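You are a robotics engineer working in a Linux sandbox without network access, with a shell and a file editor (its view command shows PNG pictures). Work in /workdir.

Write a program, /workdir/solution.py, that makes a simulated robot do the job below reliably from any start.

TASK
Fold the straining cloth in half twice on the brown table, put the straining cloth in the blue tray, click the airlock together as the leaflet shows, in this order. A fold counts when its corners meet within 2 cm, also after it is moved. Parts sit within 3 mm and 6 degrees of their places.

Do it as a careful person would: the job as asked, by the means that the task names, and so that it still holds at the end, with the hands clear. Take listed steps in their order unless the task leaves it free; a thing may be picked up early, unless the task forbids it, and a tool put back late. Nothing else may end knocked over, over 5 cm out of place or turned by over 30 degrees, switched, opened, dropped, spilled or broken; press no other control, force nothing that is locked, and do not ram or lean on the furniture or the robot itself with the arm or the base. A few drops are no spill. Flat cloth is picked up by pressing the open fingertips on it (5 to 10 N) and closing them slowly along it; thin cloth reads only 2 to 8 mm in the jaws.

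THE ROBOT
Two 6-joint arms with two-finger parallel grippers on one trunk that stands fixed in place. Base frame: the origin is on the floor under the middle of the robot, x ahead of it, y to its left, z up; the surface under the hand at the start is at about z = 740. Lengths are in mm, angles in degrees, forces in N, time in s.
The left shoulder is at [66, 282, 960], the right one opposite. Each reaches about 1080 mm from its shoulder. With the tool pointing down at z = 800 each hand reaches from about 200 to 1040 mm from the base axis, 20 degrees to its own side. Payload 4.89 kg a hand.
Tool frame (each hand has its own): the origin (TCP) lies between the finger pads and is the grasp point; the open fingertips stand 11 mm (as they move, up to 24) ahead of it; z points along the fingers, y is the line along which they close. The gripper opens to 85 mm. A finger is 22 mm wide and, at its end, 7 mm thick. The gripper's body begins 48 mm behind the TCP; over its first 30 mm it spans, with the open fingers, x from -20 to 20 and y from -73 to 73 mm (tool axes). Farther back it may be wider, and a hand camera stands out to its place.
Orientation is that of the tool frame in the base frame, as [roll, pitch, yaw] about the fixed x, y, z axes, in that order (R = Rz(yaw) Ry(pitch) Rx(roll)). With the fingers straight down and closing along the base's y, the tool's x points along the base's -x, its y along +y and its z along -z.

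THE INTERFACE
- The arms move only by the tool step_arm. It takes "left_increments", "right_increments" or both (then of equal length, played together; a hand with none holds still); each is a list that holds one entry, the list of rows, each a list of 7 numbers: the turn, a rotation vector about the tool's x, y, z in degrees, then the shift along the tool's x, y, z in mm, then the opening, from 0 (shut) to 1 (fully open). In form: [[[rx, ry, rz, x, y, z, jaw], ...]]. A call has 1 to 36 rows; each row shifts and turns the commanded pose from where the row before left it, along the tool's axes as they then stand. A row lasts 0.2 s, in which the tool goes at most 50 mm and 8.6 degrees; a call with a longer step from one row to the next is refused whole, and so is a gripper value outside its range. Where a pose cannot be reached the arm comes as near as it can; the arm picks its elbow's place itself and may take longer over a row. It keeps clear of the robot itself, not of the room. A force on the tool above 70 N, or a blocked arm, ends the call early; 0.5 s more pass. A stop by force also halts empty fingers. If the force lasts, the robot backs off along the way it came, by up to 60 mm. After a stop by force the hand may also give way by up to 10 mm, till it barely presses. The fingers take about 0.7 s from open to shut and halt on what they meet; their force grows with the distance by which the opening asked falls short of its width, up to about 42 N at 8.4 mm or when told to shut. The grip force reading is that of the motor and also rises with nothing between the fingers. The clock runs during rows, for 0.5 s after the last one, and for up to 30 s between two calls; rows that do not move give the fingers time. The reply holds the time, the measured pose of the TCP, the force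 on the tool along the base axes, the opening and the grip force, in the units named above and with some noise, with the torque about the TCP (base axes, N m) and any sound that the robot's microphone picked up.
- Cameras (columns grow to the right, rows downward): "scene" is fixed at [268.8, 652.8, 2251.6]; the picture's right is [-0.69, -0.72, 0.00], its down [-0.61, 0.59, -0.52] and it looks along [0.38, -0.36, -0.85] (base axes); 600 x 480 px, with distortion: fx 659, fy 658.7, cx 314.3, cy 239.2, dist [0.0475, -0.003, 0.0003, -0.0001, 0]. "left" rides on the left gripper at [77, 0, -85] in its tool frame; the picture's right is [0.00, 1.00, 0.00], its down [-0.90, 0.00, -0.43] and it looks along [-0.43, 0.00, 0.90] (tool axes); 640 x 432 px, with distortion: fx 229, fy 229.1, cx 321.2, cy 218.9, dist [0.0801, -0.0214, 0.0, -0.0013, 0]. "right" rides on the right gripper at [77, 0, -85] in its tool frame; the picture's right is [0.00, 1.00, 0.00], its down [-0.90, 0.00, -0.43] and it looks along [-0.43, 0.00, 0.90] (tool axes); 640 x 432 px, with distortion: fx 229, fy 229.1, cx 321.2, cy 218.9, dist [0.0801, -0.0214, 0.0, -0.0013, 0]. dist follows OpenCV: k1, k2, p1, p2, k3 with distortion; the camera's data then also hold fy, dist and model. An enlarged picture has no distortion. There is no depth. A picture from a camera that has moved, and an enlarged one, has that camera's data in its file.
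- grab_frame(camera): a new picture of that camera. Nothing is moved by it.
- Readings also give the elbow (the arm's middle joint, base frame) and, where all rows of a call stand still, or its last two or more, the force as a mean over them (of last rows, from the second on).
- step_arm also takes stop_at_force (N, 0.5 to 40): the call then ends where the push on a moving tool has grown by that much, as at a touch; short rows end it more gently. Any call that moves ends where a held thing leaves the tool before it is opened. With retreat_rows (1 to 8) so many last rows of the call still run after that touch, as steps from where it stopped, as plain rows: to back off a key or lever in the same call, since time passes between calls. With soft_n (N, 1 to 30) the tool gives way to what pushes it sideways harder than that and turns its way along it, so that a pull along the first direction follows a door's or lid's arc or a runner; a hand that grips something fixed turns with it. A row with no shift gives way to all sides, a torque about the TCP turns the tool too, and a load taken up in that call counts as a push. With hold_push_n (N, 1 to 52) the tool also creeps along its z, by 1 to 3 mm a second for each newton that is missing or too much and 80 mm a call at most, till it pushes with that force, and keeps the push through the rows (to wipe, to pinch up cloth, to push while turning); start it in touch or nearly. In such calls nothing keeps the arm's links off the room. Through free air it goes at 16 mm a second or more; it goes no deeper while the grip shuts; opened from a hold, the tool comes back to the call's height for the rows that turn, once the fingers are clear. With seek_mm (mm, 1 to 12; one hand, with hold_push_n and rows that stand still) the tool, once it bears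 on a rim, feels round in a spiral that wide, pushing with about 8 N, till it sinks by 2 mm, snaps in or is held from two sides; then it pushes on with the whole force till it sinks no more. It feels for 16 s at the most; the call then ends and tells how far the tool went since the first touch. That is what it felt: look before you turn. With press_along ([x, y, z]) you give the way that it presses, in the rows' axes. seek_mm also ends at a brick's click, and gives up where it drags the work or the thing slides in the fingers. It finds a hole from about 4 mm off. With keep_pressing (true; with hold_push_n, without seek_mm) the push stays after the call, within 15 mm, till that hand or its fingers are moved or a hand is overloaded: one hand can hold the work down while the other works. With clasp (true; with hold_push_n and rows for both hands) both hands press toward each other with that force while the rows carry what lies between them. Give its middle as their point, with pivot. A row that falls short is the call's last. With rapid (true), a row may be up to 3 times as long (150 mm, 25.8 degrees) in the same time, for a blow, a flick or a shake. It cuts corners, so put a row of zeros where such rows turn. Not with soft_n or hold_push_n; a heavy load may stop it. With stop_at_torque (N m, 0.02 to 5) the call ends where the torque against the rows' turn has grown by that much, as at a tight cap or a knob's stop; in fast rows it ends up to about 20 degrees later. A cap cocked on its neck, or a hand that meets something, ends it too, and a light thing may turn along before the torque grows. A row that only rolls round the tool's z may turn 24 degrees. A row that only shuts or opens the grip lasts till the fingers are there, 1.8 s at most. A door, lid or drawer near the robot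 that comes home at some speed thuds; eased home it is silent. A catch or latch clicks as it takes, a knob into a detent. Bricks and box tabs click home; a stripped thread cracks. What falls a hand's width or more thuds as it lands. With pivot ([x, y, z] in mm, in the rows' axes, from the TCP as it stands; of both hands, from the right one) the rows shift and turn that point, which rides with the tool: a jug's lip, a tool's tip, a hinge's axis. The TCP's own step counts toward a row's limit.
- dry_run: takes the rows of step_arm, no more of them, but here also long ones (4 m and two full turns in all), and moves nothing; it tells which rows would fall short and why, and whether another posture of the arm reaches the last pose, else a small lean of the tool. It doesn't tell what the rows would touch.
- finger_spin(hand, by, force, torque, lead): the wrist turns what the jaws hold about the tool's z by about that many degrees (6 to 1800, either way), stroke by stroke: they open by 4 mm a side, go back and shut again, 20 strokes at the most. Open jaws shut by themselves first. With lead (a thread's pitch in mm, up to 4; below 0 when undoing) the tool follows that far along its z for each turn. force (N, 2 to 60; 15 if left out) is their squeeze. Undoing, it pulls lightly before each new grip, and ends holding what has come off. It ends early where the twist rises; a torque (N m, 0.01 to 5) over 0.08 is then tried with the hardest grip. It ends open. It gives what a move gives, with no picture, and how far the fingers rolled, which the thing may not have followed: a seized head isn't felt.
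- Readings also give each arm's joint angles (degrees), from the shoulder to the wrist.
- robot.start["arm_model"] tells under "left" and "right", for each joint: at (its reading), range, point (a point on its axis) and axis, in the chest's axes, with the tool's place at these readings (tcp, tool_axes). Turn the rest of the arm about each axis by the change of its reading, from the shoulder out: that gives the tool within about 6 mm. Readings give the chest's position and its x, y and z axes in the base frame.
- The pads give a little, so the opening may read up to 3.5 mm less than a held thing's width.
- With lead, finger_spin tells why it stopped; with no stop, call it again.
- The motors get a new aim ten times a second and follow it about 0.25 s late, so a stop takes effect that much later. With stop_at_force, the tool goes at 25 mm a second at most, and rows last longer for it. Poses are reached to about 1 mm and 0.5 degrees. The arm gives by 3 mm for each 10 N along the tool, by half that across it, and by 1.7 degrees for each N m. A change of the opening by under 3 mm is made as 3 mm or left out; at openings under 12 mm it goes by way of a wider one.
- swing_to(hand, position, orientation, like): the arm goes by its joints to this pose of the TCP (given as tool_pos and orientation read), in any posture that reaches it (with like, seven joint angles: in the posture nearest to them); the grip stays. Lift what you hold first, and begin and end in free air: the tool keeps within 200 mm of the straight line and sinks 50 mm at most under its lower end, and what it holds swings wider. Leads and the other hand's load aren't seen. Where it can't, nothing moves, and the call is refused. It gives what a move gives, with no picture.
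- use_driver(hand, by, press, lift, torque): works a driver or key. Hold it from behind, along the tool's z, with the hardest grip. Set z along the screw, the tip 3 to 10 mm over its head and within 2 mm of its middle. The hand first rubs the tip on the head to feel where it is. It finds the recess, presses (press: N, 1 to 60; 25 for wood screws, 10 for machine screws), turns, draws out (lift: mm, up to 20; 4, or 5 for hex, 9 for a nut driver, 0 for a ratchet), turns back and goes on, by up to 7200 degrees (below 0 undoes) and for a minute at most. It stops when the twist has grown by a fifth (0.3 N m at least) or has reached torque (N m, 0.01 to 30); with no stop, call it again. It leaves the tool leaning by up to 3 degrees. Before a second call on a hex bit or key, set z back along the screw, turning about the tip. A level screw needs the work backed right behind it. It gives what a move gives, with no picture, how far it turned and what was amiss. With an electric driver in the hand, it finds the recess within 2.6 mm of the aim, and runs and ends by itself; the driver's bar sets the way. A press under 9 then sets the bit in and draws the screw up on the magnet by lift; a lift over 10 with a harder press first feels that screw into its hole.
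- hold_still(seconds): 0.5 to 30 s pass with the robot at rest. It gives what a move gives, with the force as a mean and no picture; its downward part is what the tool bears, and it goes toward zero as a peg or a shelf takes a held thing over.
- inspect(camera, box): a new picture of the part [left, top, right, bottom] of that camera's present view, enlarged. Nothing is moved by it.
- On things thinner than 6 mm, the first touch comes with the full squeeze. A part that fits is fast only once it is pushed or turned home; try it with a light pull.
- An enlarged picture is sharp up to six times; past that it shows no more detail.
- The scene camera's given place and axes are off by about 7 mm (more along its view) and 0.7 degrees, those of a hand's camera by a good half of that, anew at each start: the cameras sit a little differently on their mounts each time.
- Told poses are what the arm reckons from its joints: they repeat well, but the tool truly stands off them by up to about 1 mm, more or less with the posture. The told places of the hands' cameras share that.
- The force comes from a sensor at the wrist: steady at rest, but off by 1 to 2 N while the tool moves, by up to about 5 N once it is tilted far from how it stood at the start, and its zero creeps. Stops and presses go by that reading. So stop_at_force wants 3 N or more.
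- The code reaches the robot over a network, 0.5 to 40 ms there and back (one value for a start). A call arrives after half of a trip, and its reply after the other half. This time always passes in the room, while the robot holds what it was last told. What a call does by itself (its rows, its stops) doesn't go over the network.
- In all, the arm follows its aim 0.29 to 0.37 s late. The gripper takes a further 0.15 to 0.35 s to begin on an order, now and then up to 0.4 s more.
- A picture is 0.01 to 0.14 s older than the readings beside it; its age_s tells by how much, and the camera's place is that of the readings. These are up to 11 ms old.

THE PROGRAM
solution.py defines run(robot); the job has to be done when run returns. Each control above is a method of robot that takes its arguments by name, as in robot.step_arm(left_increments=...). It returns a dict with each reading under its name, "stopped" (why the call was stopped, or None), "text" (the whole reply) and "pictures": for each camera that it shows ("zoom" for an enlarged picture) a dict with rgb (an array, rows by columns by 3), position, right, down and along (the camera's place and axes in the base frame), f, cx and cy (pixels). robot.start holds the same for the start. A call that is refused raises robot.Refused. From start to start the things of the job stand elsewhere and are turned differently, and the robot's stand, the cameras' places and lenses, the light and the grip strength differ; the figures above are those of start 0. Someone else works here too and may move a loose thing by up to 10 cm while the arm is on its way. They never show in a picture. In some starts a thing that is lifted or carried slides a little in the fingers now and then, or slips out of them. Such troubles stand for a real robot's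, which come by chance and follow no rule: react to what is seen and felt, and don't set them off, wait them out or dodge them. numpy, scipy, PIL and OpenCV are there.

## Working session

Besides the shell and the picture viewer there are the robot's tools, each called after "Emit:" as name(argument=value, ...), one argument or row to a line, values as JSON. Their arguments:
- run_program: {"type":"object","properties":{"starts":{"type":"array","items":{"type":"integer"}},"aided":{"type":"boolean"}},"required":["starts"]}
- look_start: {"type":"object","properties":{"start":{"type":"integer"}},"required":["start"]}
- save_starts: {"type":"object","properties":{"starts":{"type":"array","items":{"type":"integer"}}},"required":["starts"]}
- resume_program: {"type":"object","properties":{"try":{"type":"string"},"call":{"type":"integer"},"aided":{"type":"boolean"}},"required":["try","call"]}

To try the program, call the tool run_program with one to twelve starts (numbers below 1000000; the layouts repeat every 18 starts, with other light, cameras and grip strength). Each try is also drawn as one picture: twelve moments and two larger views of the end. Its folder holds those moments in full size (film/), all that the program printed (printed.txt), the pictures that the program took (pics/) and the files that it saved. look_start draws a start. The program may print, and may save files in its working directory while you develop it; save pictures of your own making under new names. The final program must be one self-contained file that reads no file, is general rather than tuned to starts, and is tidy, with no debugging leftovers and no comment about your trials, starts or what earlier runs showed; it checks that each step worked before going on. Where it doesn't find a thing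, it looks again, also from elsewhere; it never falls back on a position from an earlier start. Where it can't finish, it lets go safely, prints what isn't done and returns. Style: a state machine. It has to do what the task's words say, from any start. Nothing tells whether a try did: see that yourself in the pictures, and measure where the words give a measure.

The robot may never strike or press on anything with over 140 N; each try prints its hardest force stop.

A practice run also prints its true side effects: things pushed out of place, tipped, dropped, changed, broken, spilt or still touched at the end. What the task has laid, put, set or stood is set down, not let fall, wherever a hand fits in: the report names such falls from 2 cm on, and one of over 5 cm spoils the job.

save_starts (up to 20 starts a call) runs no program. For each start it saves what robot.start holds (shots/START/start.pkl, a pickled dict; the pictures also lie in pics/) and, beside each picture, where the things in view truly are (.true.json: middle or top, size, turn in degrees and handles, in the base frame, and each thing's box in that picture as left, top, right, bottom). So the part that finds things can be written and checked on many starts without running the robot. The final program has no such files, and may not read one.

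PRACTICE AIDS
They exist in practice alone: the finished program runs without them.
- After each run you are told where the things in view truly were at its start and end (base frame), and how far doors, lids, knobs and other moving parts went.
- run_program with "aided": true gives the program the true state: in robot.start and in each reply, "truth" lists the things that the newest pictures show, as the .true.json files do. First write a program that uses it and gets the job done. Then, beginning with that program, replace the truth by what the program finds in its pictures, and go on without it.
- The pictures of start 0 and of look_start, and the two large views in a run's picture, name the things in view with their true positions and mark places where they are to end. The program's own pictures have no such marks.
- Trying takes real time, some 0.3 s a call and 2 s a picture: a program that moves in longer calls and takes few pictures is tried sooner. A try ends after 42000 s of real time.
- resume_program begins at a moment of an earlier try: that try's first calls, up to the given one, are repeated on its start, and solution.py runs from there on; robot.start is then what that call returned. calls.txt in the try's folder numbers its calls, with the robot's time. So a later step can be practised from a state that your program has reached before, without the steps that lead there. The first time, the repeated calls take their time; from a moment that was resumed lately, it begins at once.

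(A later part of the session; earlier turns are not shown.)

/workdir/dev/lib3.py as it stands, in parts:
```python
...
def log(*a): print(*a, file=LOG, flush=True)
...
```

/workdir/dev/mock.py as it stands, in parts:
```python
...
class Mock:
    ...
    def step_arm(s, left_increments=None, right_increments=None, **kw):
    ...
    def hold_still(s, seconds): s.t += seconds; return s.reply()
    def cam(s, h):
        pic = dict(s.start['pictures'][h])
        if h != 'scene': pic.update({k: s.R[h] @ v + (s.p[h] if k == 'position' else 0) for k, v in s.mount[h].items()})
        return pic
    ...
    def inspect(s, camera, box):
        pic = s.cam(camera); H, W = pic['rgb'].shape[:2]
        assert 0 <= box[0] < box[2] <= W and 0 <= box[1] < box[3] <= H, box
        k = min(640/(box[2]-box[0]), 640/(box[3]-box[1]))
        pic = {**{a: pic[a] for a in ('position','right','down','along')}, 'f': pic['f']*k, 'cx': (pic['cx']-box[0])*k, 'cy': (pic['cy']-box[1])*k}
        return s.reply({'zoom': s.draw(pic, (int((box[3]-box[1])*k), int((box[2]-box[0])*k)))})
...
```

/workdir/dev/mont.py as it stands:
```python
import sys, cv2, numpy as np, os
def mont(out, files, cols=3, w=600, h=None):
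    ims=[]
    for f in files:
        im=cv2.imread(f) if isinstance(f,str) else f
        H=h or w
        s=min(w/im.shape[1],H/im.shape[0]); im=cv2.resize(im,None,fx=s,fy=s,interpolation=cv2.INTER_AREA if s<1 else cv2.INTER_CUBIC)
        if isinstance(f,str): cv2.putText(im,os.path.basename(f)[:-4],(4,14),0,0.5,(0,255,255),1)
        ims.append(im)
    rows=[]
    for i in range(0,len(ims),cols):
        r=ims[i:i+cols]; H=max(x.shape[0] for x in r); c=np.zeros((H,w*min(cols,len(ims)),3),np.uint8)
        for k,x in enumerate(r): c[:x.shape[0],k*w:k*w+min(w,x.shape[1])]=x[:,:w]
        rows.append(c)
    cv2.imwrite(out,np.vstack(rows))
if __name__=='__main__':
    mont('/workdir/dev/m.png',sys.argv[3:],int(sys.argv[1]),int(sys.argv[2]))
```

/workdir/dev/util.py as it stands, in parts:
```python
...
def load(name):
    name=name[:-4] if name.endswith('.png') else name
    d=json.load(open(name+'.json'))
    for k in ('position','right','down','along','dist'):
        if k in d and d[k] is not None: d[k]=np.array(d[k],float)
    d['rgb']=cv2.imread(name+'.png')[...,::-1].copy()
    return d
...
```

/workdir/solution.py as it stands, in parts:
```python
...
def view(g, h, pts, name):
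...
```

```bash
mkdir -p /workdir/src && cd /workdir && cat > src/p1_core.py <<'E'
"""Fold the straining cloth twice, lay it in the blue tray, then click the airlock together on the jar.

Lengths are in mm, angles in degrees, places in the robot's base frame.
"""
import cv2
import numpy as np
from scipy.ndimage import gaussian_filter1d
from scipy.optimize import least_squares
from scipy.spatial.transform import Rotation

HANDS = ('left', 'right')
SIDE = {'left': 1, 'right': -1}
TABLE = 740.0                      # height of the table's top
OPEN = 85.0                        # widest opening of the jaws
TIP = 24.0                         # the shut fingertips stand this far ahead of the TCP
CAMERA_BACK, CAMERA_UP = 77.0, 109.0   # a hand's camera, from the shut fingertips
ARM_AXIS = {'left': np.array([60.0, 420.0, 960.0]), 'right': np.array([60.0, -420.0, 960.0])}


class Trouble(Exception):
    """A step did not go as planned."""


# ---------------------------------------------------------------- geometry

def vec(*values):
    return np.hstack(values).astype(float)


def norm(v):
    return float(np.linalg.norm(v))


def unit(v):
    return v / max(norm(v), 1e-9)


def toward(angle):
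    return vec(np.cos(np.radians(angle)), np.sin(np.radians(angle)))


def heading(v):
    return float(np.degrees(np.arctan2(v[1], v[0])))


def left_of(v):
    return vec(-v[1], v[0])


def wrap(angle, period=360):
    return (angle + period / 2) % period - period / 2


def turned(v, angle):
    return toward(angle) * v[0] + toward(angle + 90) * v[1]


def spin(rotvec):
    return Rotation.from_rotvec(rotvec, degrees=True).as_matrix()


def bearing(hand, place):
    """Heading from the hand's shoulder to a place."""
    return heading(np.asarray(place)[:2] - ARM_AXIS[hand][:2])


def tip_short(opening):
    """How far the fingertips draw back from their shut place as the jaws open."""
    return 13 * (opening / OPEN) ** 2.6


class Pose:
    """A hand's pose: the place of its shut fingertips, its yaw (the camera rides behind that heading),
    the lean of its fingers from straight down (a level vector) and its opening (None: as it is)."""

    def __init__(self, tip, yaw=0.0, lean=(0, 0), jaw=None):
        self.tip, self.yaw, self.lean, self.jaw = vec(*tip), yaw, vec(*lean), jaw

    @property
    def axes(self):
        return spin([self.lean[1], -self.lean[0], 0]) @ spin([0, 0, self.yaw]) @ np.diag([-1.0, 1.0, -1.0])

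    @property
    def tcp(self):
        return self.tip - TIP * self.axes[:, 2]

    def but(self, **changes):
        return Pose(**{**vars(self), **changes})

    def moved(self, *shift):
        return self.but(tip=self.tip + vec(*shift))

    def at_height(self, z):
        return self.but(tip=vec(self.tip[:2], z))

    def blend(self, other, share):
        def mix(a, b):
            return a + share * (b - a)
        return Pose(mix(self.tip, other.tip), mix(self.yaw, other.yaw), mix(self.lean, other.lean), other.jaw)


def reachable(hand, pose):
    """Whether the upper arm and forearm span the distance to the wrist, with the wrist's roll in range."""
    along = pose.axes[:, 2]
    wrist = pose.tcp - 242 * along - ARM_AXIS[hand]
    out = vec(toward(heading(wrist) + SIDE[hand] * np.degrees(np.arcsin(133 / max(norm(wrist[:2]), 133)))), 0)
    joint = wrist - 100 * unit(np.cross(along, vec(left_of(out), 0)))
    return np.hypot(joint @ out, joint[2]) < 804 and abs(pose.yaw - bearing(hand, pose.tip)) < 162


def in_reach(hand, pose, way=None):
    """The pose, with the fingers leaned outward (or along way) just as far as the arm needs to get there."""
    way = toward(bearing(hand, pose.tip)) if way is None else way
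    for extra in range(0, 72, 2):
        leaned = pose.but(lean=pose.lean + extra * way)
        if norm(leaned.lean) <= 63 and reachable(hand, leaned):
            return leaned
    raise Trouble(f'the {hand} hand cannot reach {np.round(pose.tip)}')


# ---------------------------------------------------------------- the arms

class Arms:
    """Moves the hands through poses and keeps their latest readings."""

    def __init__(self, robot):
        self.robot = robot
        self.reading = robot.start
        self.jaw = {hand: min(OPEN, self.width(hand)) for hand in HANDS}
        self.heard = ''

    def note(self, reply):
        self.reading = {**self.reading, **reply}
        self.heard += ''.join(line for line in reply['text'].splitlines() if line.startswith('heard'))
        return reply

    def width(self, hand):
        return self.reading[hand + '_width']

    def force(self, hand):
        return vec(*self.reading[hand + '_contact_force'])

    def pose(self, hand):
        axes = Rotation.from_euler('xyz', self.reading[hand + '_orientation'], degrees=True).as_matrix()
        tip = vec(*self.reading[hand + '_tool_pos']) + TIP * axes[:, 2]
        lean = unit(axes[:2, 2]) * np.degrees(np.arctan2(norm(axes[:2, 2]), -axes[2, 2]))
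        yaw = heading(-spin([-lean[1], lean[0], 0]) @ axes[:, 0])
        return Pose(tip, bearing(hand, tip) + wrap(yaw - bearing(hand, tip)), lean)

    def play(self, rows, **options):
        """Send rows for one or both hands; gives why they were stopped, or None."""
        for first in range(0, len(next(iter(rows.values()))), 36):
            part = {hand: [[float(v) for v in row] for row in each[first:first + 36]] for hand, each in rows.items()}
            reply = self.note(self.robot.step_arm(**{hand + '_increments': [each] for hand, each in part.items()},
                                                  **options))
            self.jaw.update({hand: each[-1][6] * OPEN for hand, each in part.items()})
            if reply['stopped']:
                return reply['stopped']
        return None

    def rows_through(self, ways, step):
        """Rows that take the hands through their poses in step with each other."""
        now = {hand: self.pose(hand) for hand in ways}
        jaw = dict(self.jaw)
        rows = {hand: [] for hand in ways}
        for leg in range(max(map(len, ways.values()))):
            goal = {hand: way[min(leg, len(way) - 1)] for hand, way in ways.items()}
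            count = int(np.ceil(max(max(norm(goal[h].tip - now[h].tip) / step, norm(goal[h].tcp - now[h].tcp) / step,
                                        np.hypot(goal[h].yaw - now[h].yaw, norm(goal[h].lean - now[h].lean)) / 8, 1)
                                    for h in ways)))
            for hand in ways:
                jaw[hand] = jaw[hand] if goal[hand].jaw is None else goal[hand].jaw
                path = [now[hand].blend(goal[hand], k / count) for k in range(count + 1)]
                for a, b in zip(path, path[1:]):
                    turn = Rotation.from_matrix(a.axes.T @ b.axes).as_rotvec(degrees=True)
                    rows[hand].append([*turn, *(a.axes.T @ (b.tcp - a.tcp)), jaw[hand] / OPEN])
            now = goal
        return rows

    def move(self, ways, step=45, **options):
        """Take each hand through its list of poses, and make sure that it got there."""
        stopped = self.play(self.rows_through(ways, step), **options)
        for hand, way in ways.items():
            miss = self.pose(hand).tip - way[-1].tip
            if norm(miss[:2] if 'hold_push_n' in options else miss) > 9:
                raise Trouble(f'the {hand} hand stopped short of {np.round(way[-1].tip)}: {stopped}')

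    def go(self, hand, *poses, **options):
        self.move({hand: poses}, **options)

    def touch(self, ways, force=4, step=3):
        """Move gently until a hand meets something; tells whether one did."""
        return self.play(self.rows_through(ways, step), stop_at_force=force) is not None

    def grip(self, hands, *openings, **options):
        """Stand still and take the jaws through these openings, one row each."""
        return self.play({hand: [[0, 0, 0, 0, 0, 0, w / OPEN] for w in openings] for hand in hands}, **options)

    def press(self, hand, force, rows, **options):
        """Push straight down with that force, whichever way the fingers lean."""
        down = [float(v) for v in self.pose(hand).axes.T @ [0, 0, -1]]
        return self.grip([hand], *[self.jaw[hand]] * rows, hold_push_n=force, press_along=down, **options)

    def settle(self):
        self.note(self.robot.hold_still(seconds=0.5))


# ---------------------------------------------------------------- the hand cameras

class View:
    """An undistorted picture from a hand's camera; error is how the camera truly sits off its told mount."""

    def __init__(self, picture, tool_axes, error):
        self.picture, self.tool_axes = picture, tool_axes
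        self.rgb = np.asarray(picture['rgb'])
        self.focal, self.middle = picture['f'], vec(picture['cx'], picture['cy'])
        self.position = vec(*picture['position']) + tool_axes @ error[:3]
        self.axes = spin(tool_axes @ error[3:]) @ np.array([picture[k] for k in ('right', 'down', 'along')], float).T

    def pixels(self, points):
        local = (np.asarray(points, float) - self.position) @ self.axes
        return self.focal * local[..., :2] / np.maximum(local[..., 2:], 1) + self.middle

    def shadow(self, points, z):
        """Where points appear to lie if they are taken to be at height z."""
        rays = np.asarray(points, float) - self.position
        return self.position[:2] + rays[..., :2] * (z - self.position[2]) / np.minimum(rays[..., 2:], -1)


class Camera:
    """The camera on one hand."""

    def __init__(self, arms, hand):
        self.arms, self.hand = arms, hand
        self.error = np.zeros(6)
        self.frame, pose = arms.robot.start['pictures'][hand], arms.pose(hand)
        self.mount = {k: pose.axes.T @ (vec(*self.frame[k]) - (pose.tip if k == 'position' else 0))
                      for k in ('position', 'right', 'down', 'along')}

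    def look(self, low, high, z):
        """An enlarged view of the level rectangle between two corners."""
        pose = self.arms.pose(self.hand)
        told = {k: pose.axes @ v + (pose.tip if k == 'position' else 0) for k, v in self.mount.items()}
        whole = View({**self.frame, **told}, pose.axes, self.error)
        corners = whole.pixels([[x, y, z] for x in (low[0], high[0]) for y in (low[1], high[1])])
        size = vec(*whole.rgb.shape[1::-1])
        first = np.clip(corners.min(0) - 6, 0, size - 40)
        last = np.clip(corners.max(0) + 6, first + 40, size)
        reply = self.arms.note(self.arms.robot.inspect(camera=self.hand, box=[int(v) for v in (*first, *last)]))
        return View(reply['pictures']['zoom'], pose.axes, self.error)

    def look_at(self, place, radius):
        return self.look(place[:2] - radius, place[:2] + radius, place[2])

    def hover(self, place, height, yaw=None):
        """A pose that has the camera that high over a place, or as nearly over it as the arm reaches."""
        out = bearing(self.hand, place)
        yaw = out if yaw is None else yaw
        for back in range(0, 400, 10):
            pose = Pose(place + vec(CAMERA_BACK * toward(yaw) - back * toward(out), height - CAMERA_UP), yaw,
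                        min(back / 4, 16) * toward(out))
            if reachable(self.hand, pose):
                return pose
        raise Trouble(f'the {self.hand} hand cannot look at {np.round(place)}')
E
cat > dev/tour.py <<'E'
import json, os, traceback
def save(name, view, arms):
    p = view.picture; cv2.imwrite(name + '.png', view.rgb[..., ::-1])
    json.dump({**{k: np.asarray(v).tolist() for k, v in p.items() if k != 'rgb'}, 'tool_axes': view.tool_axes.tolist(), 'truth': arms.reading.get('truth', [])}, open(name + '.json', 'w'))
def run(robot):
    try:
        A = Arms(robot); cam = {h: Camera(A, h) for h in HANDS}; T = {}
        def shot(name, v):
            T.update({t['name']: t for t in A.reading.get('truth', [])}); save(name, v, A)
        P = lambda n, z: vec(T[n]['centre'][:2], z)
        A.move({'left': [Pose((770, 230, 1105), 0, jaw=OPEN)], 'right': [Pose((820, -260, 1105), 0, jaw=OPEN)]}); A.settle()
        shot('R_all', cam['right'].look((560, -620), (1180, 60), TABLE))
        shot('R_tray', cam['right'].look((560, -560), (1000, -60), TABLE))
        shot('R_far', cam['right'].look((820, -420), (1180, 20), TABLE))
        shot('L_all', cam['left'].look((560, -20), (1120, 480), TABLE))
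        jar, cap, bell, ch = P('starter jar', 868), P('airlock cap', 756), P('airlock bell', 756), P('airlock chamber', 816)
        for k, (a, hgt) in enumerate(((-90, 190), (0, 190), (90, 190))):
            A.move({'left': [cam['left'].hover(jar, hgt, bearing('left', jar) + a)], 'right': [cam['right'].hover(cap, 260, bearing('right', cap) - a)]}); A.settle()
            shot(f'jar{k}', cam['left'].look_at(jar, 70)); shot(f'cap{k}', cam['right'].look_at(cap, 50))
        A.move({'left': [cam['left'].hover(ch, 200, -20)], 'right': [cam['right'].hover(bell, 230)]}); A.settle()
        shot('ch', cam['left'].look_at(ch, 60)); shot('bell', cam['right'].look_at(bell, 50)); shot('bellw', cam['right'].look_at(bell, 140))
        A.move({'left': [Pose((640, 330, 990), -20)], 'right': [in_reach('right', Pose((800, -140, 1076), 0))]}); A.settle()
        shot('cloth', cam['right'].look((570, -340), (1010, 160), TABLE))
        print(A.reading['time_s'])
    except Exception:
        print(traceback.format_exc()[-400:])
E
cat src/p1_core.py dev/tour.py > solution.py; python3 dev/mock.py 2 9 4 16 14
```

```text
18.6
18.8
18.6
18.8
18.4
```

Emit:
run_program(
  starts=[216,217,219,220,221,222,223,224,225,229,230,232],
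  aided=true,
)

```text
start 216: the program ran to its end; ended at 27 s after 26 calls; force stops 0; side effects: none; picture: runs/013_start216/film.png
truly, at the start (base frame, mm): straining cloth middle [805.0, -14.0, 760.0], its own corners [[813.0, 72.0, 741.0], [895.0, 36.0, 754.0], [722.0, -89.0, 741.0], [772.0, 51.0, 749.0]], 26% lying open; brown table top [918.0, -25.0, 740.0], turned -90.0 degrees; tray top [795.0, -273.0, 744.0], turned -88.0 degrees; starter jar middle [919.0, 266.0, 804.0], turned -61.0 degrees; airlock bell middle [883.0, -92.0, 756.0], turned -7.0 degrees; airlock chamber middle [798.0, 217.0, 781.0], turned 5.0 degrees; airlock cap middle [969.0, -310.0, 748.0], turned 26.0 degrees; blue tray middle [795.0, -273.0, 751.0], turned -88.0 degrees
truly, at the end (base frame, mm): straining cloth middle [805.0, -14.0, 760.0], its own corners [[813.0, 72.0, 741.0], [895.0, 36.0, 754.0], [722.0, -89.0, 741.0], [772.0, 51.0, 749.0]], 26% lying open; brown table top [918.0, -25.0, 740.0], turned -90.0 degrees; tray top [795.0, -273.0, 744.0], turned -88.0 degrees; starter jar middle [919.0, 266.0, 804.0], turned -61.0 degrees; airlock bell middle [883.0, -92.0, 756.0], turned -7.0 degrees; airlock chamber middle [798.0, 217.0, 781.0], turned 5.0 degrees; airlock cap middle [969.0, -310.0, 748.0], turned 26.0 degrees; drying block middle [798.0, 217.0, 752.0], turned -85.0 degrees; blue tray middle [795.0, -273.0, 751.0], turned -88.0 degrees
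26.6

start 217: the program ran to its end; ended at 26 s after 26 calls; force stops 0; side effects: none; picture: runs/013_start217/film.png
truly, at the start (base frame, mm): straining cloth middle [805.0, -14.0, 760.0], its own corners [[813.0, 72.0, 741.0], [895.0, 36.0, 754.0], [722.0, -89.0, 741.0], [772.0, 51.0, 749.0]], 26% lying open; brown table top [918.0, -25.0, 740.0], turned -90.0 degrees; tray top [732.0, -316.0, 744.0], turned -87.0 degrees; starter jar middle [867.0, 297.0, 804.0], turned -54.0 degrees; airlock bell middle [882.0, -201.0, 756.0], turned -2.0 degrees; airlock chamber middle [809.0, 147.0, 781.0], turned 20.0 degrees; airlock cap middle [969.0, -294.0, 748.0], turned -33.0 degrees; blue tray middle [732.0, -316.0, 751.0], turned -87.0 degrees
truly, at the end (base frame, mm): straining cloth middle [805.0, -14.0, 760.0], its own corners [[813.0, 72.0, 741.0], [895.0, 36.0, 754.0], [722.0, -89.0, 741.0], [772.0, 51.0, 749.0]], 26% lying open; brown table top [918.0, -25.0, 740.0], turned -90.0 degrees; tray top [732.0, -316.0, 744.0], turned -87.0 degrees; starter jar middle [867.0, 297.0, 804.0], turned -54.0 degrees; airlock bell middle [882.0, -201.0, 756.0], turned -2.0 degrees; airlock chamber middle [809.0, 147.0, 781.0], turned 20.0 degrees; airlock cap middle [969.0, -294.0, 748.0], turned -33.0 degrees; drying block middle [809.0, 147.0, 752.0], turned -70.0 degrees; blue tray middle [732.0, -316.0, 751.0], turned -87.0 degrees
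25.5

start 219: the program ran to its end; ended at 24 s after 26 calls; force stops 0; side effects: none; picture: runs/013_start219/film.png
truly, at the start (base frame, mm): straining cloth middle [805.0, -14.0, 760.0], its own corners [[813.0, 72.0, 741.0], [895.0, 36.0, 754.0], [722.0, -89.0, 741.0], [772.0, 51.0, 749.0]], 26% lying open; brown table top [918.0, -25.0, 740.0], turned -90.0 degrees; tray top [736.0, -326.0, 744.0], turned -95.0 degrees; starter jar middle [934.0, 195.0, 804.0], turned -89.0 degrees; airlock bell middle [1020.0, -190.0, 756.0], turned -14.0 degrees; airlock chamber middle [663.0, 226.0, 781.0], turned 34.0 degrees; airlock cap middle [933.0, -301.0, 748.0], turned 9.0 degrees; drying block middle [663.0, 226.0, 752.0], turned -56.0 degrees; blue tray middle [736.0, -326.0, 751.0], turned -95.0 degrees
truly, at the end (base frame, mm): straining cloth middle [805.0, -14.0, 760.0], its own corners [[813.0, 72.0, 741.0], [895.0, 36.0, 754.0], [722.0, -89.0, 741.0], [772.0, 51.0, 749.0]], 26% lying open; brown table top [918.0, -25.0, 740.0], turned -90.0 degrees; tray top [736.0, -326.0, 744.0], turned -95.0 degrees; starter jar middle [934.0, 195.0, 804.0], turned -89.0 degrees; airlock bell middle [1020.0, -190.0, 756.0], turned -14.0 degrees; airlock chamber middle [663.0, 226.0, 781.0], turned 34.0 degrees; airlock cap middle [933.0, -301.0, 748.0], turned 9.0 degrees; drying block middle [663.0, 226.0, 752.0], turned -56.0 degrees; blue tray middle [736.0, -326.0, 751.0], turned -95.0 degrees
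24.2

start 220: the program ran to its end; ended at 24 s after 26 calls; force stops 0; side effects: none; picture: runs/013_start220/film.png
truly, at the start (base frame, mm): straining cloth middle [805.0, -14.0, 760.0], its own corners [[813.0, 72.0, 741.0], [895.0, 36.0, 754.0], [722.0, -89.0, 741.0], [772.0, 51.0, 749.0]], 26% lying open; brown table top [918.0, -25.0, 740.0], turned -90.0 degrees; tray top [791.0, -305.0, 744.0], turned -90.0 degrees; starter jar middle [933.0, 280.0, 804.0], turned -114.0 degrees; airlock bell middle [1075.0, -145.0, 756.0], turned -6.0 degrees; airlock chamber middle [729.0, 138.0, 781.0], turned 11.0 degrees; airlock cap middle [975.0, -296.0, 748.0], turned 13.0 degrees; blue tray middle [791.0, -305.0, 751.0], turned -90.0 degrees; drying block middle [729.0, 138.0, 752.0], turned -79.0 degrees
truly, at the end (base frame, mm): straining cloth middle [805.0, -14.0, 760.0], its own corners [[813.0, 72.0, 741.0], [895.0, 36.0, 754.0], [722.0, -89.0, 741.0], [772.0, 51.0, 749.0]], 26% lying open; brown table top [918.0, -25.0, 740.0], turned -90.0 degrees; tray top [791.0, -305.0, 744.0], turned -90.0 degrees; starter jar middle [933.0, 280.0, 804.0], turned -114.0 degrees; airlock bell middle [1075.0, -145.0, 756.0], turned -6.0 degrees; airlock chamber middle [729.0, 138.0, 781.0], turned 11.0 degrees; airlock cap middle [975.0, -296.0, 748.0], turned 13.0 degrees; drying block middle [729.0, 138.0, 752.0], turned -79.0 degrees; blue tray middle [791.0, -305.0, 751.0], turned -90.0 degrees
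24.0

start 221: the program ran to its end; ended at 27 s after 26 calls; force stops 0; side effects: none; picture: runs/013_start221/film.png
truly, at the start (base frame, mm): straining cloth middle [805.0, -14.0, 760.0], its own corners [[813.0, 72.0, 741.0], [895.0, 36.0, 754.0], [722.0, -89.0, 741.0], [772.0, 51.0, 749.0]], 26% lying open; brown table top [918.0, -25.0, 740.0], turned -90.0 degrees; tray top [759.0, -331.0, 744.0], turned -70.0 degrees; starter jar middle [856.0, 265.0, 804.0], turned -120.0 degrees; airlock bell middle [921.0, -99.0, 756.0], turned -39.0 degrees; airlock chamber middle [713.0, 221.0, 781.0], turned -25.0 degrees; airlock cap middle [963.0, -319.0, 748.0], turned -17.0 degrees; blue tray middle [759.0, -331.0, 751.0], turned -70.0 degrees; drying block middle [713.0, 221.0, 752.0], turned -115.0 degrees
truly, at the end (base frame, mm): straining cloth middle [805.0, -14.0, 760.0], its own corners [[813.0, 72.0, 741.0], [895.0, 36.0, 754.0], [722.0, -89.0, 741.0], [772.0, 51.0, 749.0]], 26% lying open; brown table top [918.0, -25.0, 740.0], turned -90.0 degrees; tray top [759.0, -331.0, 744.0], turned -70.0 degrees; starter jar middle [856.0, 265.0, 804.0], turned -120.0 degrees; airlock bell middle [921.0, -99.0, 756.0], turned -39.0 degrees; airlock chamber middle [713.0, 221.0, 781.0], turned -25.0 degrees; airlock cap middle [963.0, -319.0, 748.0], turned -17.0 degrees; drying block middle [713.0, 221.0, 752.0], turned -115.0 degrees; blue tray middle [759.0, -331.0, 751.0], turned -70.0 degrees
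26.9

start 222: the program ran to its end; ended at 25 s after 26 calls; force stops 0; side effects: none; picture: runs/013_start222/film.png
truly, at the start (base frame, mm): straining cloth middle [805.0, -14.0, 760.0], its own corners [[813.0, 72.0, 741.0], [895.0, 36.0, 754.0], [722.0, -89.0, 741.0], [772.0, 51.0, 749.0]], 26% lying open; brown table top [918.0, -25.0, 740.0], turned -90.0 degrees; tray top [787.0, -336.0, 744.0], turned -88.0 degrees; starter jar middle [872.0, 275.0, 804.0], turned -109.0 degrees; airlock bell middle [1065.0, -206.0, 756.0], turned -4.0 degrees; airlock chamber middle [741.0, 232.0, 781.0], turned -19.0 degrees; airlock cap middle [949.0, -271.0, 748.0], turned -33.0 degrees; drying block middle [741.0, 232.0, 752.0], turned -109.0 degrees; blue tray middle [787.0, -336.0, 751.0], turned -88.0 degrees
truly, at the end (base frame, mm): straining cloth middle [805.0, -14.0, 760.0], its own corners [[813.0, 72.0, 741.0], [895.0, 36.0, 754.0], [722.0, -89.0, 741.0], [772.0, 51.0, 749.0]], 26% lying open; brown table top [918.0, -25.0, 740.0], turned -90.0 degrees; tray top [787.0, -336.0, 744.0], turned -88.0 degrees; starter jar middle [872.0, 275.0, 804.0], turned -109.0 degrees; airlock bell middle [1065.0, -206.0, 756.0], turned -4.0 degrees; airlock chamber middle [741.0, 232.0, 781.0], turned -19.0 degrees; airlock cap middle [949.0, -271.0, 748.0], turned -33.0 degrees; drying block middle [741.0, 232.0, 752.0], turned -109.0 degrees; blue tray middle [787.0, -336.0, 751.0], turned -88.0 degrees
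25.0

start 223: the program ran to its end; ended at 24 s after 26 calls; force stops 0; side effects: none; picture: runs/013_start223/film.png
truly, at the start (base frame, mm): straining cloth middle [805.0, -14.0, 760.0], its own corners [[813.0, 72.0, 741.0], [895.0, 36.0, 754.0], [722.0, -89.0, 741.0], [772.0, 51.0, 749.0]], 26% lying open; brown table top [918.0, -25.0, 740.0], turned -90.0 degrees; tray top [791.0, -272.0, 744.0], turned -88.0 degrees; starter jar middle [855.0, 267.0, 804.0], turned -119.0 degrees; airlock bell middle [942.0, -174.0, 756.0], turned -34.0 degrees; airlock chamber middle [704.0, 136.0, 781.0], turned -25.0 degrees; airlock cap middle [1015.0, -297.0, 748.0], turned 11.0 degrees; drying block middle [704.0, 136.0, 752.0], turned -115.0 degrees
truly, at the end (base frame, mm): straining cloth middle [805.0, -14.0, 760.0], its own corners [[813.0, 72.0, 741.0], [895.0, 36.0, 754.0], [722.0, -89.0, 741.0], [772.0, 51.0, 749.0]], 26% lying open; brown table top [918.0, -25.0, 740.0], turned -90.0 degrees; tray top [791.0, -272.0, 744.0], turned -88.0 degrees; starter jar middle [855.0, 267.0, 804.0], turned -119.0 degrees; airlock bell middle [942.0, -174.0, 756.0], turned -34.0 degrees; airlock chamber middle [704.0, 136.0, 781.0], turned -25.0 degrees; airlock cap middle [1015.0, -297.0, 748.0], turned 11.0 degrees; drying block middle [704.0, 136.0, 752.0], turned -115.0 degrees; blue tray middle [791.0, -272.0, 751.0], turned -88.0 degrees
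23.8

start 224: the program ran to its end; ended at 24 s after 26 calls; force stops 0; side effects: none; picture: runs/013_start224/film.png
truly, at the start (base frame, mm): straining cloth middle [805.0, -14.0, 760.0], its own corners [[813.0, 72.0, 741.0], [895.0, 36.0, 754.0], [722.0, -89.0, 741.0], [772.0, 51.0, 749.0]], 26% lying open; brown table top [918.0, -25.0, 740.0], turned -90.0 degrees; tray top [784.0, -301.0, 744.0], turned -80.0 degrees; starter jar middle [892.0, 163.0, 804.0], turned -87.0 degrees; airlock bell middle [882.0, -95.0, 756.0], turned 16.0 degrees; airlock chamber middle [689.0, 148.0, 781.0], turned -13.0 degrees; airlock cap middle [1002.0, -282.0, 748.0], turned -22.0 degrees; drying block middle [689.0, 148.0, 752.0], turned -103.0 degrees; blue tray middle [784.0, -301.0, 751.0], turned -80.0 degrees
truly, at the end (base frame, mm): straining cloth middle [805.0, -14.0, 760.0], its own corners [[813.0, 72.0, 741.0], [895.0, 36.0, 754.0], [722.0, -89.0, 741.0], [772.0, 51.0, 749.0]], 26% lying open; brown table top [918.0, -25.0, 740.0], turned -90.0 degrees; tray top [784.0, -301.0, 744.0], turned -80.0 degrees; starter jar middle [892.0, 163.0, 804.0], turned -87.0 degrees; airlock bell middle [882.0, -95.0, 756.0], turned 16.0 degrees; airlock chamber middle [689.0, 148.0, 781.0], turned -13.0 degrees; airlock cap middle [1002.0, -282.0, 748.0], turned -22.0 degrees; drying block middle [689.0, 148.0, 752.0], turned -103.0 degrees; blue tray middle [784.0, -301.0, 751.0], turned -80.0 degrees
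24.1

start 225: the program ran to its end; ended at 25 s after 26 calls; force stops 0; side effects: none; picture: runs/013_start225/film.png
truly, at the start (base frame, mm): straining cloth middle [805.0, -14.0, 760.0], its own corners [[813.0, 72.0, 741.0], [895.0, 36.0, 754.0], [722.0, -89.0, 741.0], [772.0, 51.0, 749.0]], 26% lying open; brown table top [918.0, -25.0, 740.0], turned -90.0 degrees; tray top [773.0, -298.0, 744.0], turned -88.0 degrees; starter jar middle [731.0, 147.0, 804.0], turned -88.0 degrees; airlock bell middle [1077.0, -153.0, 756.0], turned -16.0 degrees; airlock chamber middle [759.0, 258.0, 781.0], turned -32.0 degrees; airlock cap middle [954.0, -271.0, 748.0], turned 17.0 degrees; blue tray middle [773.0, -298.0, 751.0], turned -88.0 degrees; drying block middle [759.0, 258.0, 752.0], turned -122.0 degrees
truly, at the end (base frame, mm): straining cloth middle [805.0, -14.0, 760.0], its own corners [[813.0, 72.0, 741.0], [895.0, 36.0, 754.0], [722.0, -89.0, 741.0], [772.0, 51.0, 749.0]], 26% lying open; brown table top [918.0, -25.0, 740.0], turned -90.0 degrees; tray top [773.0, -298.0, 744.0], turned -88.0 degrees; starter jar middle [731.0, 147.0, 804.0], turned -88.0 degrees; airlock bell middle [1077.0, -153.0, 756.0], turned -16.0 degrees; airlock chamber middle [759.0, 258.0, 781.0], turned -32.0 degrees; airlock cap middle [954.0, -271.0, 748.0], turned 17.0 degrees; drying block middle [759.0, 258.0, 752.0], turned -122.0 degrees; blue tray middle [773.0, -298.0, 751.0], turned -88.0 degrees; airlock leaflet middle [1013.0, 278.0, 873.0], turned -89.0 degrees
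25.4

start 229: the program ran to its end; ended at 25 s after 26 calls; force stops 0; side effects: none; picture: runs/013_start229/film.png
truly, at the start (base frame, mm): straining cloth middle [805.0, -14.0, 760.0], its own corners [[813.0, 72.0, 741.0], [895.0, 36.0, 754.0], [722.0, -89.0, 741.0], [772.0, 51.0, 749.0]], 26% lying open; brown table top [918.0, -25.0, 740.0], turned -90.0 degrees; tray top [780.0, -293.0, 744.0], turned -100.0 degrees; starter jar middle [899.0, 303.0, 804.0], turned -75.0 degrees; airlock bell middle [876.0, -87.0, 756.0], turned 4.0 degrees; airlock chamber middle [671.0, 156.0, 781.0], turned -34.0 degrees; airlock cap middle [954.0, -296.0, 748.0], turned -22.0 degrees; blue tray middle [780.0, -293.0, 751.0], turned -100.0 degrees; drying block middle [671.0, 156.0, 752.0], turned -124.0 degrees
truly, at the end (base frame, mm): straining cloth middle [805.0, -14.0, 760.0], its own corners [[813.0, 72.0, 741.0], [895.0, 36.0, 754.0], [722.0, -89.0, 741.0], [772.0, 51.0, 749.0]], 26% lying open; brown table top [918.0, -25.0, 740.0], turned -90.0 degrees; tray top [780.0, -293.0, 744.0], turned -100.0 degrees; starter jar middle [899.0, 303.0, 804.0], turned -75.0 degrees; airlock bell middle [876.0, -87.0, 756.0], turned 4.0 degrees; airlock chamber middle [671.0, 156.0, 781.0], turned -34.0 degrees; airlock cap middle [954.0, -296.0, 748.0], turned -22.0 degrees; drying block middle [671.0, 156.0, 752.0], turned -124.0 degrees; blue tray middle [780.0, -293.0, 751.0], turned -100.0 degrees
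25.0

start 230: the program ran to its end; ended at 25 s after 26 calls; force stops 0; side effects: none; picture: runs/013_start230/film.png
truly, at the start (base frame, mm): straining cloth middle [805.0, -14.0, 760.0], its own corners [[813.0, 72.0, 741.0], [895.0, 36.0, 754.0], [722.0, -89.0, 741.0], [772.0, 51.0, 749.0]], 26% lying open; brown table top [918.0, -25.0, 740.0], turned -90.0 degrees; tray top [742.0, -318.0, 744.0], turned -93.0 degrees; starter jar middle [903.0, 182.0, 804.0], turned -76.0 degrees; airlock bell middle [883.0, -114.0, 756.0], turned 34.0 degrees; airlock chamber middle [745.0, 277.0, 781.0], turned 4.0 degrees; airlock cap middle [1069.0, -167.0, 748.0], turned 8.0 degrees; drying block middle [745.0, 277.0, 752.0], turned -86.0 degrees; blue tray middle [742.0, -318.0, 751.0], turned -93.0 degrees
truly, at the end (base frame, mm): straining cloth middle [805.0, -14.0, 760.0], its own corners [[813.0, 72.0, 741.0], [895.0, 36.0, 754.0], [722.0, -89.0, 741.0], [772.0, 51.0, 749.0]], 26% lying open; brown table top [918.0, -25.0, 740.0], turned -90.0 degrees; tray top [742.0, -318.0, 744.0], turned -93.0 degrees; starter jar middle [903.0, 182.0, 804.0], turned -76.0 degrees; airlock bell middle [883.0, -114.0, 756.0], turned 34.0 degrees; airlock chamber middle [745.0, 277.0, 781.0], turned 4.0 degrees; airlock cap middle [1069.0, -167.0, 748.0], turned 8.0 degrees; drying block middle [745.0, 277.0, 752.0], turned -86.0 degrees; blue tray middle [742.0, -318.0, 751.0], turned -93.0 degrees
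24.6

start 232: the program ran to its end; ended at 24 s after 26 calls; force stops 0; side effects: none; picture: runs/013_start232/film.png
truly, at the start (base frame, mm): straining cloth middle [805.0, -14.0, 760.0], its own corners [[813.0, 72.0, 741.0], [895.0, 36.0, 754.0], [722.0, -89.0, 741.0], [772.0, 51.0, 749.0]], 26% lying open; brown table top [918.0, -25.0, 740.0], turned -90.0 degrees; tray top [744.0, -329.0, 744.0], turned -88.0 degrees; starter jar middle [946.0, 267.0, 804.0], turned -103.0 degrees; airlock bell middle [859.0, -102.0, 756.0], turned -24.0 degrees; airlock chamber middle [694.0, 209.0, 781.0], turned 34.0 degrees; airlock cap middle [958.0, -281.0, 748.0], turned -11.0 degrees; drying block middle [694.0, 209.0, 752.0], turned -56.0 degrees
truly, at the end (base frame, mm): straining cloth middle [805.0, -14.0, 760.0], its own corners [[813.0, 72.0, 741.0], [895.0, 36.0, 754.0], [722.0, -89.0, 741.0], [772.0, 51.0, 749.0]], 26% lying open; brown table top [918.0, -25.0, 740.0], turned -90.0 degrees; tray top [744.0, -329.0, 744.0], turned -88.0 degrees; starter jar middle [946.0, 267.0, 804.0], turned -103.0 degrees; airlock bell middle [859.0, -102.0, 756.0], turned -24.0 degrees; airlock chamber middle [694.0, 209.0, 781.0], turned 34.0 degrees; airlock cap middle [958.0, -281.0, 748.0], turned -11.0 degrees; drying block middle [694.0, 209.0, 752.0], turned -56.0 degrees; blue tray middle [744.0, -329.0, 751.0], turned -88.0 degrees
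23.8
```

```bash
cd /workdir; python3 dev/mont.py 6 300 $(for s in 216 221 225 229 232; do for n in R_all R_far L_all jar0 cap2 ch; do echo runs/013_start$s/$n.png; done; done); python3 -c "
import cv2,glob
for f in sorted(glob.glob('/workdir/runs/013_start216/*.png')): print(f[-12:],cv2.imread(f).shape,end='; ')"
```

```text
16/L_all.png (435, 640, 3); 16/R_all.png (435, 640, 3); 16/R_far.png (435, 640, 3); 6/R_tray.png (435, 640, 3); 216/bell.png (435, 640, 3); 16/bellw.png (435, 640, 3); 216/cap0.png (435, 640, 3); 216/cap1.png (435, 640, 3); 216/cap2.png (435, 640, 3); rt216/ch.png (435, 640, 3); 16/cloth.png (435, 640, 3); 216/film.png (1000, 1280, 3); 216/jar0.png (435, 640, 3); 216/jar1.png (435, 640, 3); 216/jar2.png (435, 640, 3); 
```

View /workdir/dev/m.png

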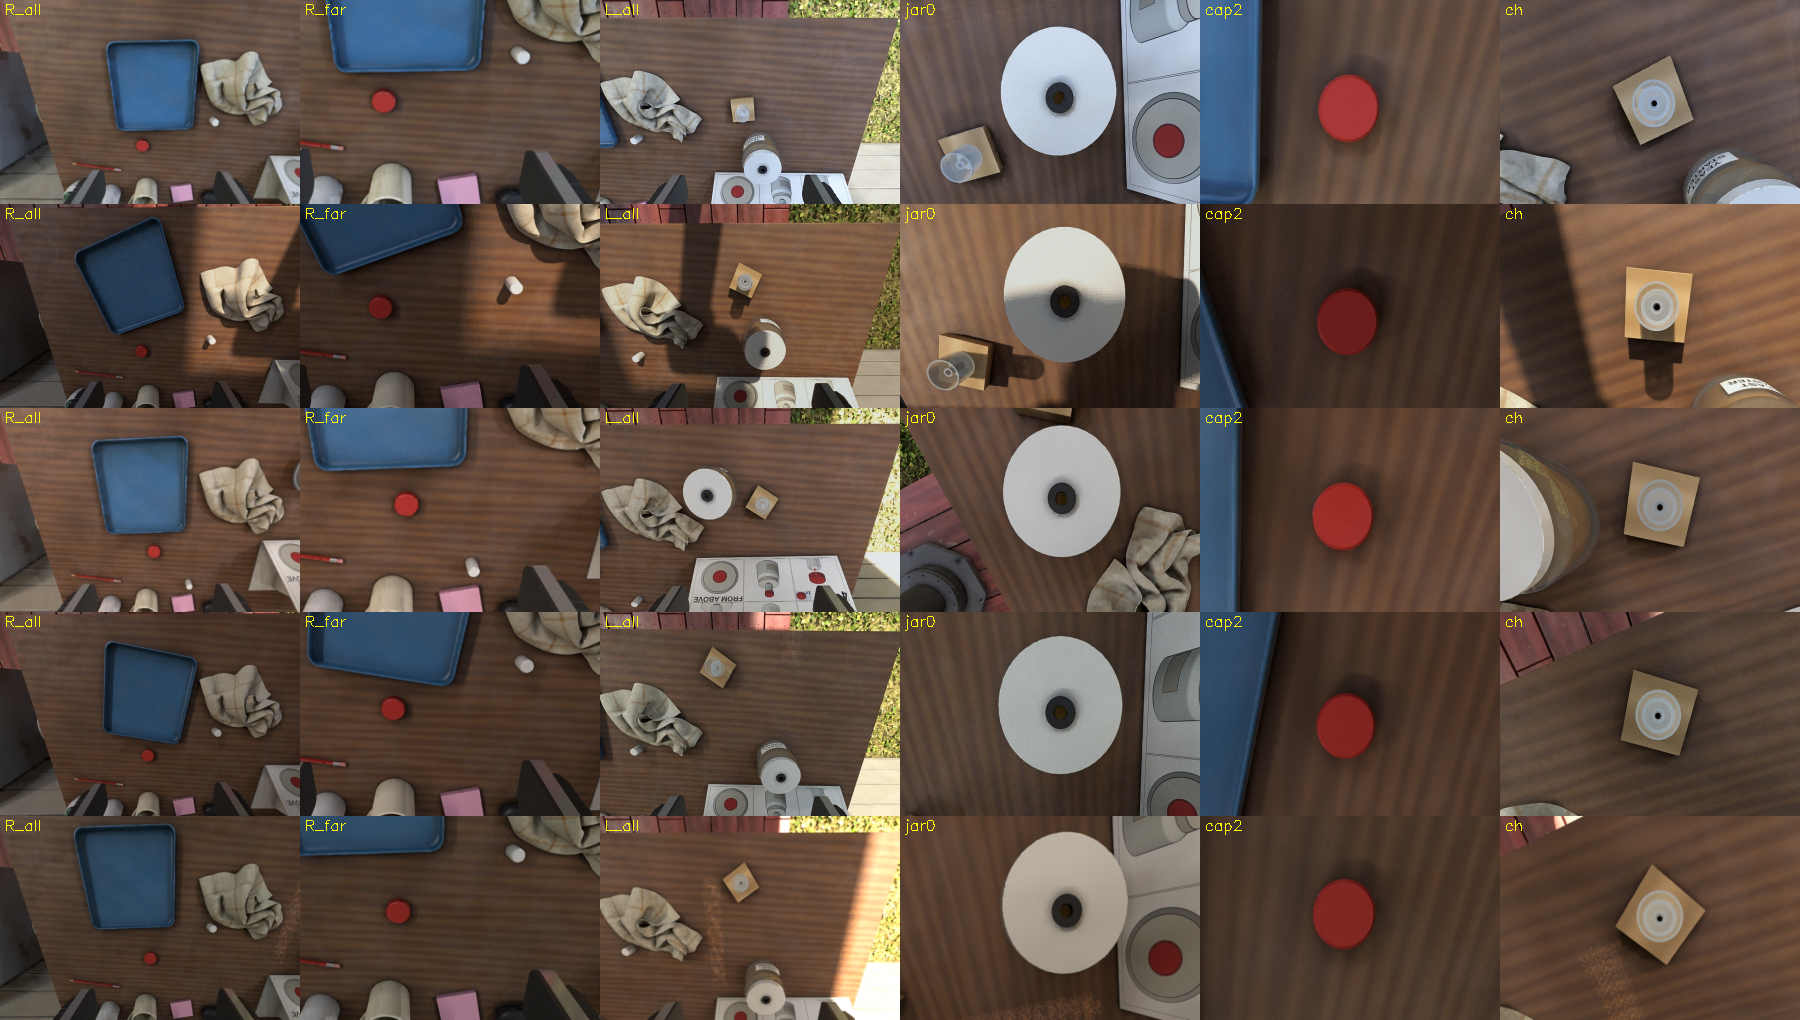

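```bash
cd /workdir; cat > dev/vu.py <<'E'
import sys, json, glob, os; sys.path.insert(0,'/workdir/dev')
from mont import mont
for part in ('p1_core','p2_vision'):
    f=f'/workdir/src/{part}.py'
    if os.path.exists(f): exec(compile(open(f).read(),f,'exec'))
def loadv(name, error=None):
    name=name[:-4] if name.endswith('.png') else name
    d=json.load(open(name+'.json')); d['rgb']=cv2.imread(name+'.png')[...,::-1].copy()
    v=View(d,np.array(d.get('tool_axes',np.eye(3))),np.array(d.get('error',np.zeros(6))) if error is None else error); v.T={t['name']:t for t in d.get('truth',[])}; return v
def truth(run):
    T={}
    for f in sorted(glob.glob(run+'/*.json')):
        T.update({t['name']:t for t in json.load(open(f)).get('truth',[])})
    return T
def heat(a,lo,hi): return cv2.applyColorMap(np.uint8(np.clip((a-lo)/(hi-lo),0,1)*255),cv2.COLORMAP_TURBO)
def up(im): return np.ascontiguousarray(np.swapaxes(im,0,1)[::-1,::-1])
E
python3 - <<'E'
import sys; sys.path.insert(0,'dev')
from vu import *
ims=[]
for f in ('013_start232/L_all','013_start221/R_all','013_start216/L_all','009_start182/d3top','013_start229/L_all'):
    v=loadv('runs/'+f); o=cv2.GaussianBlur(v.rgb.astype(np.float32),(0,0),1)+4
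    a=np.log(o[...,0]/o[...,1]); b=np.log(o[...,1]/o[...,2])
    ims+=[v.rgb[...,::-1].copy(),heat(a,-0.1,0.6),heat(b,-0.1,0.6)]
    if '232' in f: print(v.rgb[200,500:620:12].tolist())
mont('dev/m.png',ims,3,480)
E
```

```text
[[107, 76, 56], [111, 78, 59], [108, 73, 53], [159, 108, 73], [241, 168, 115], [254, 204, 144], [253, 210, 152], [253, 213, 154], [254, 215, 157], [255, 255, 216]]
```

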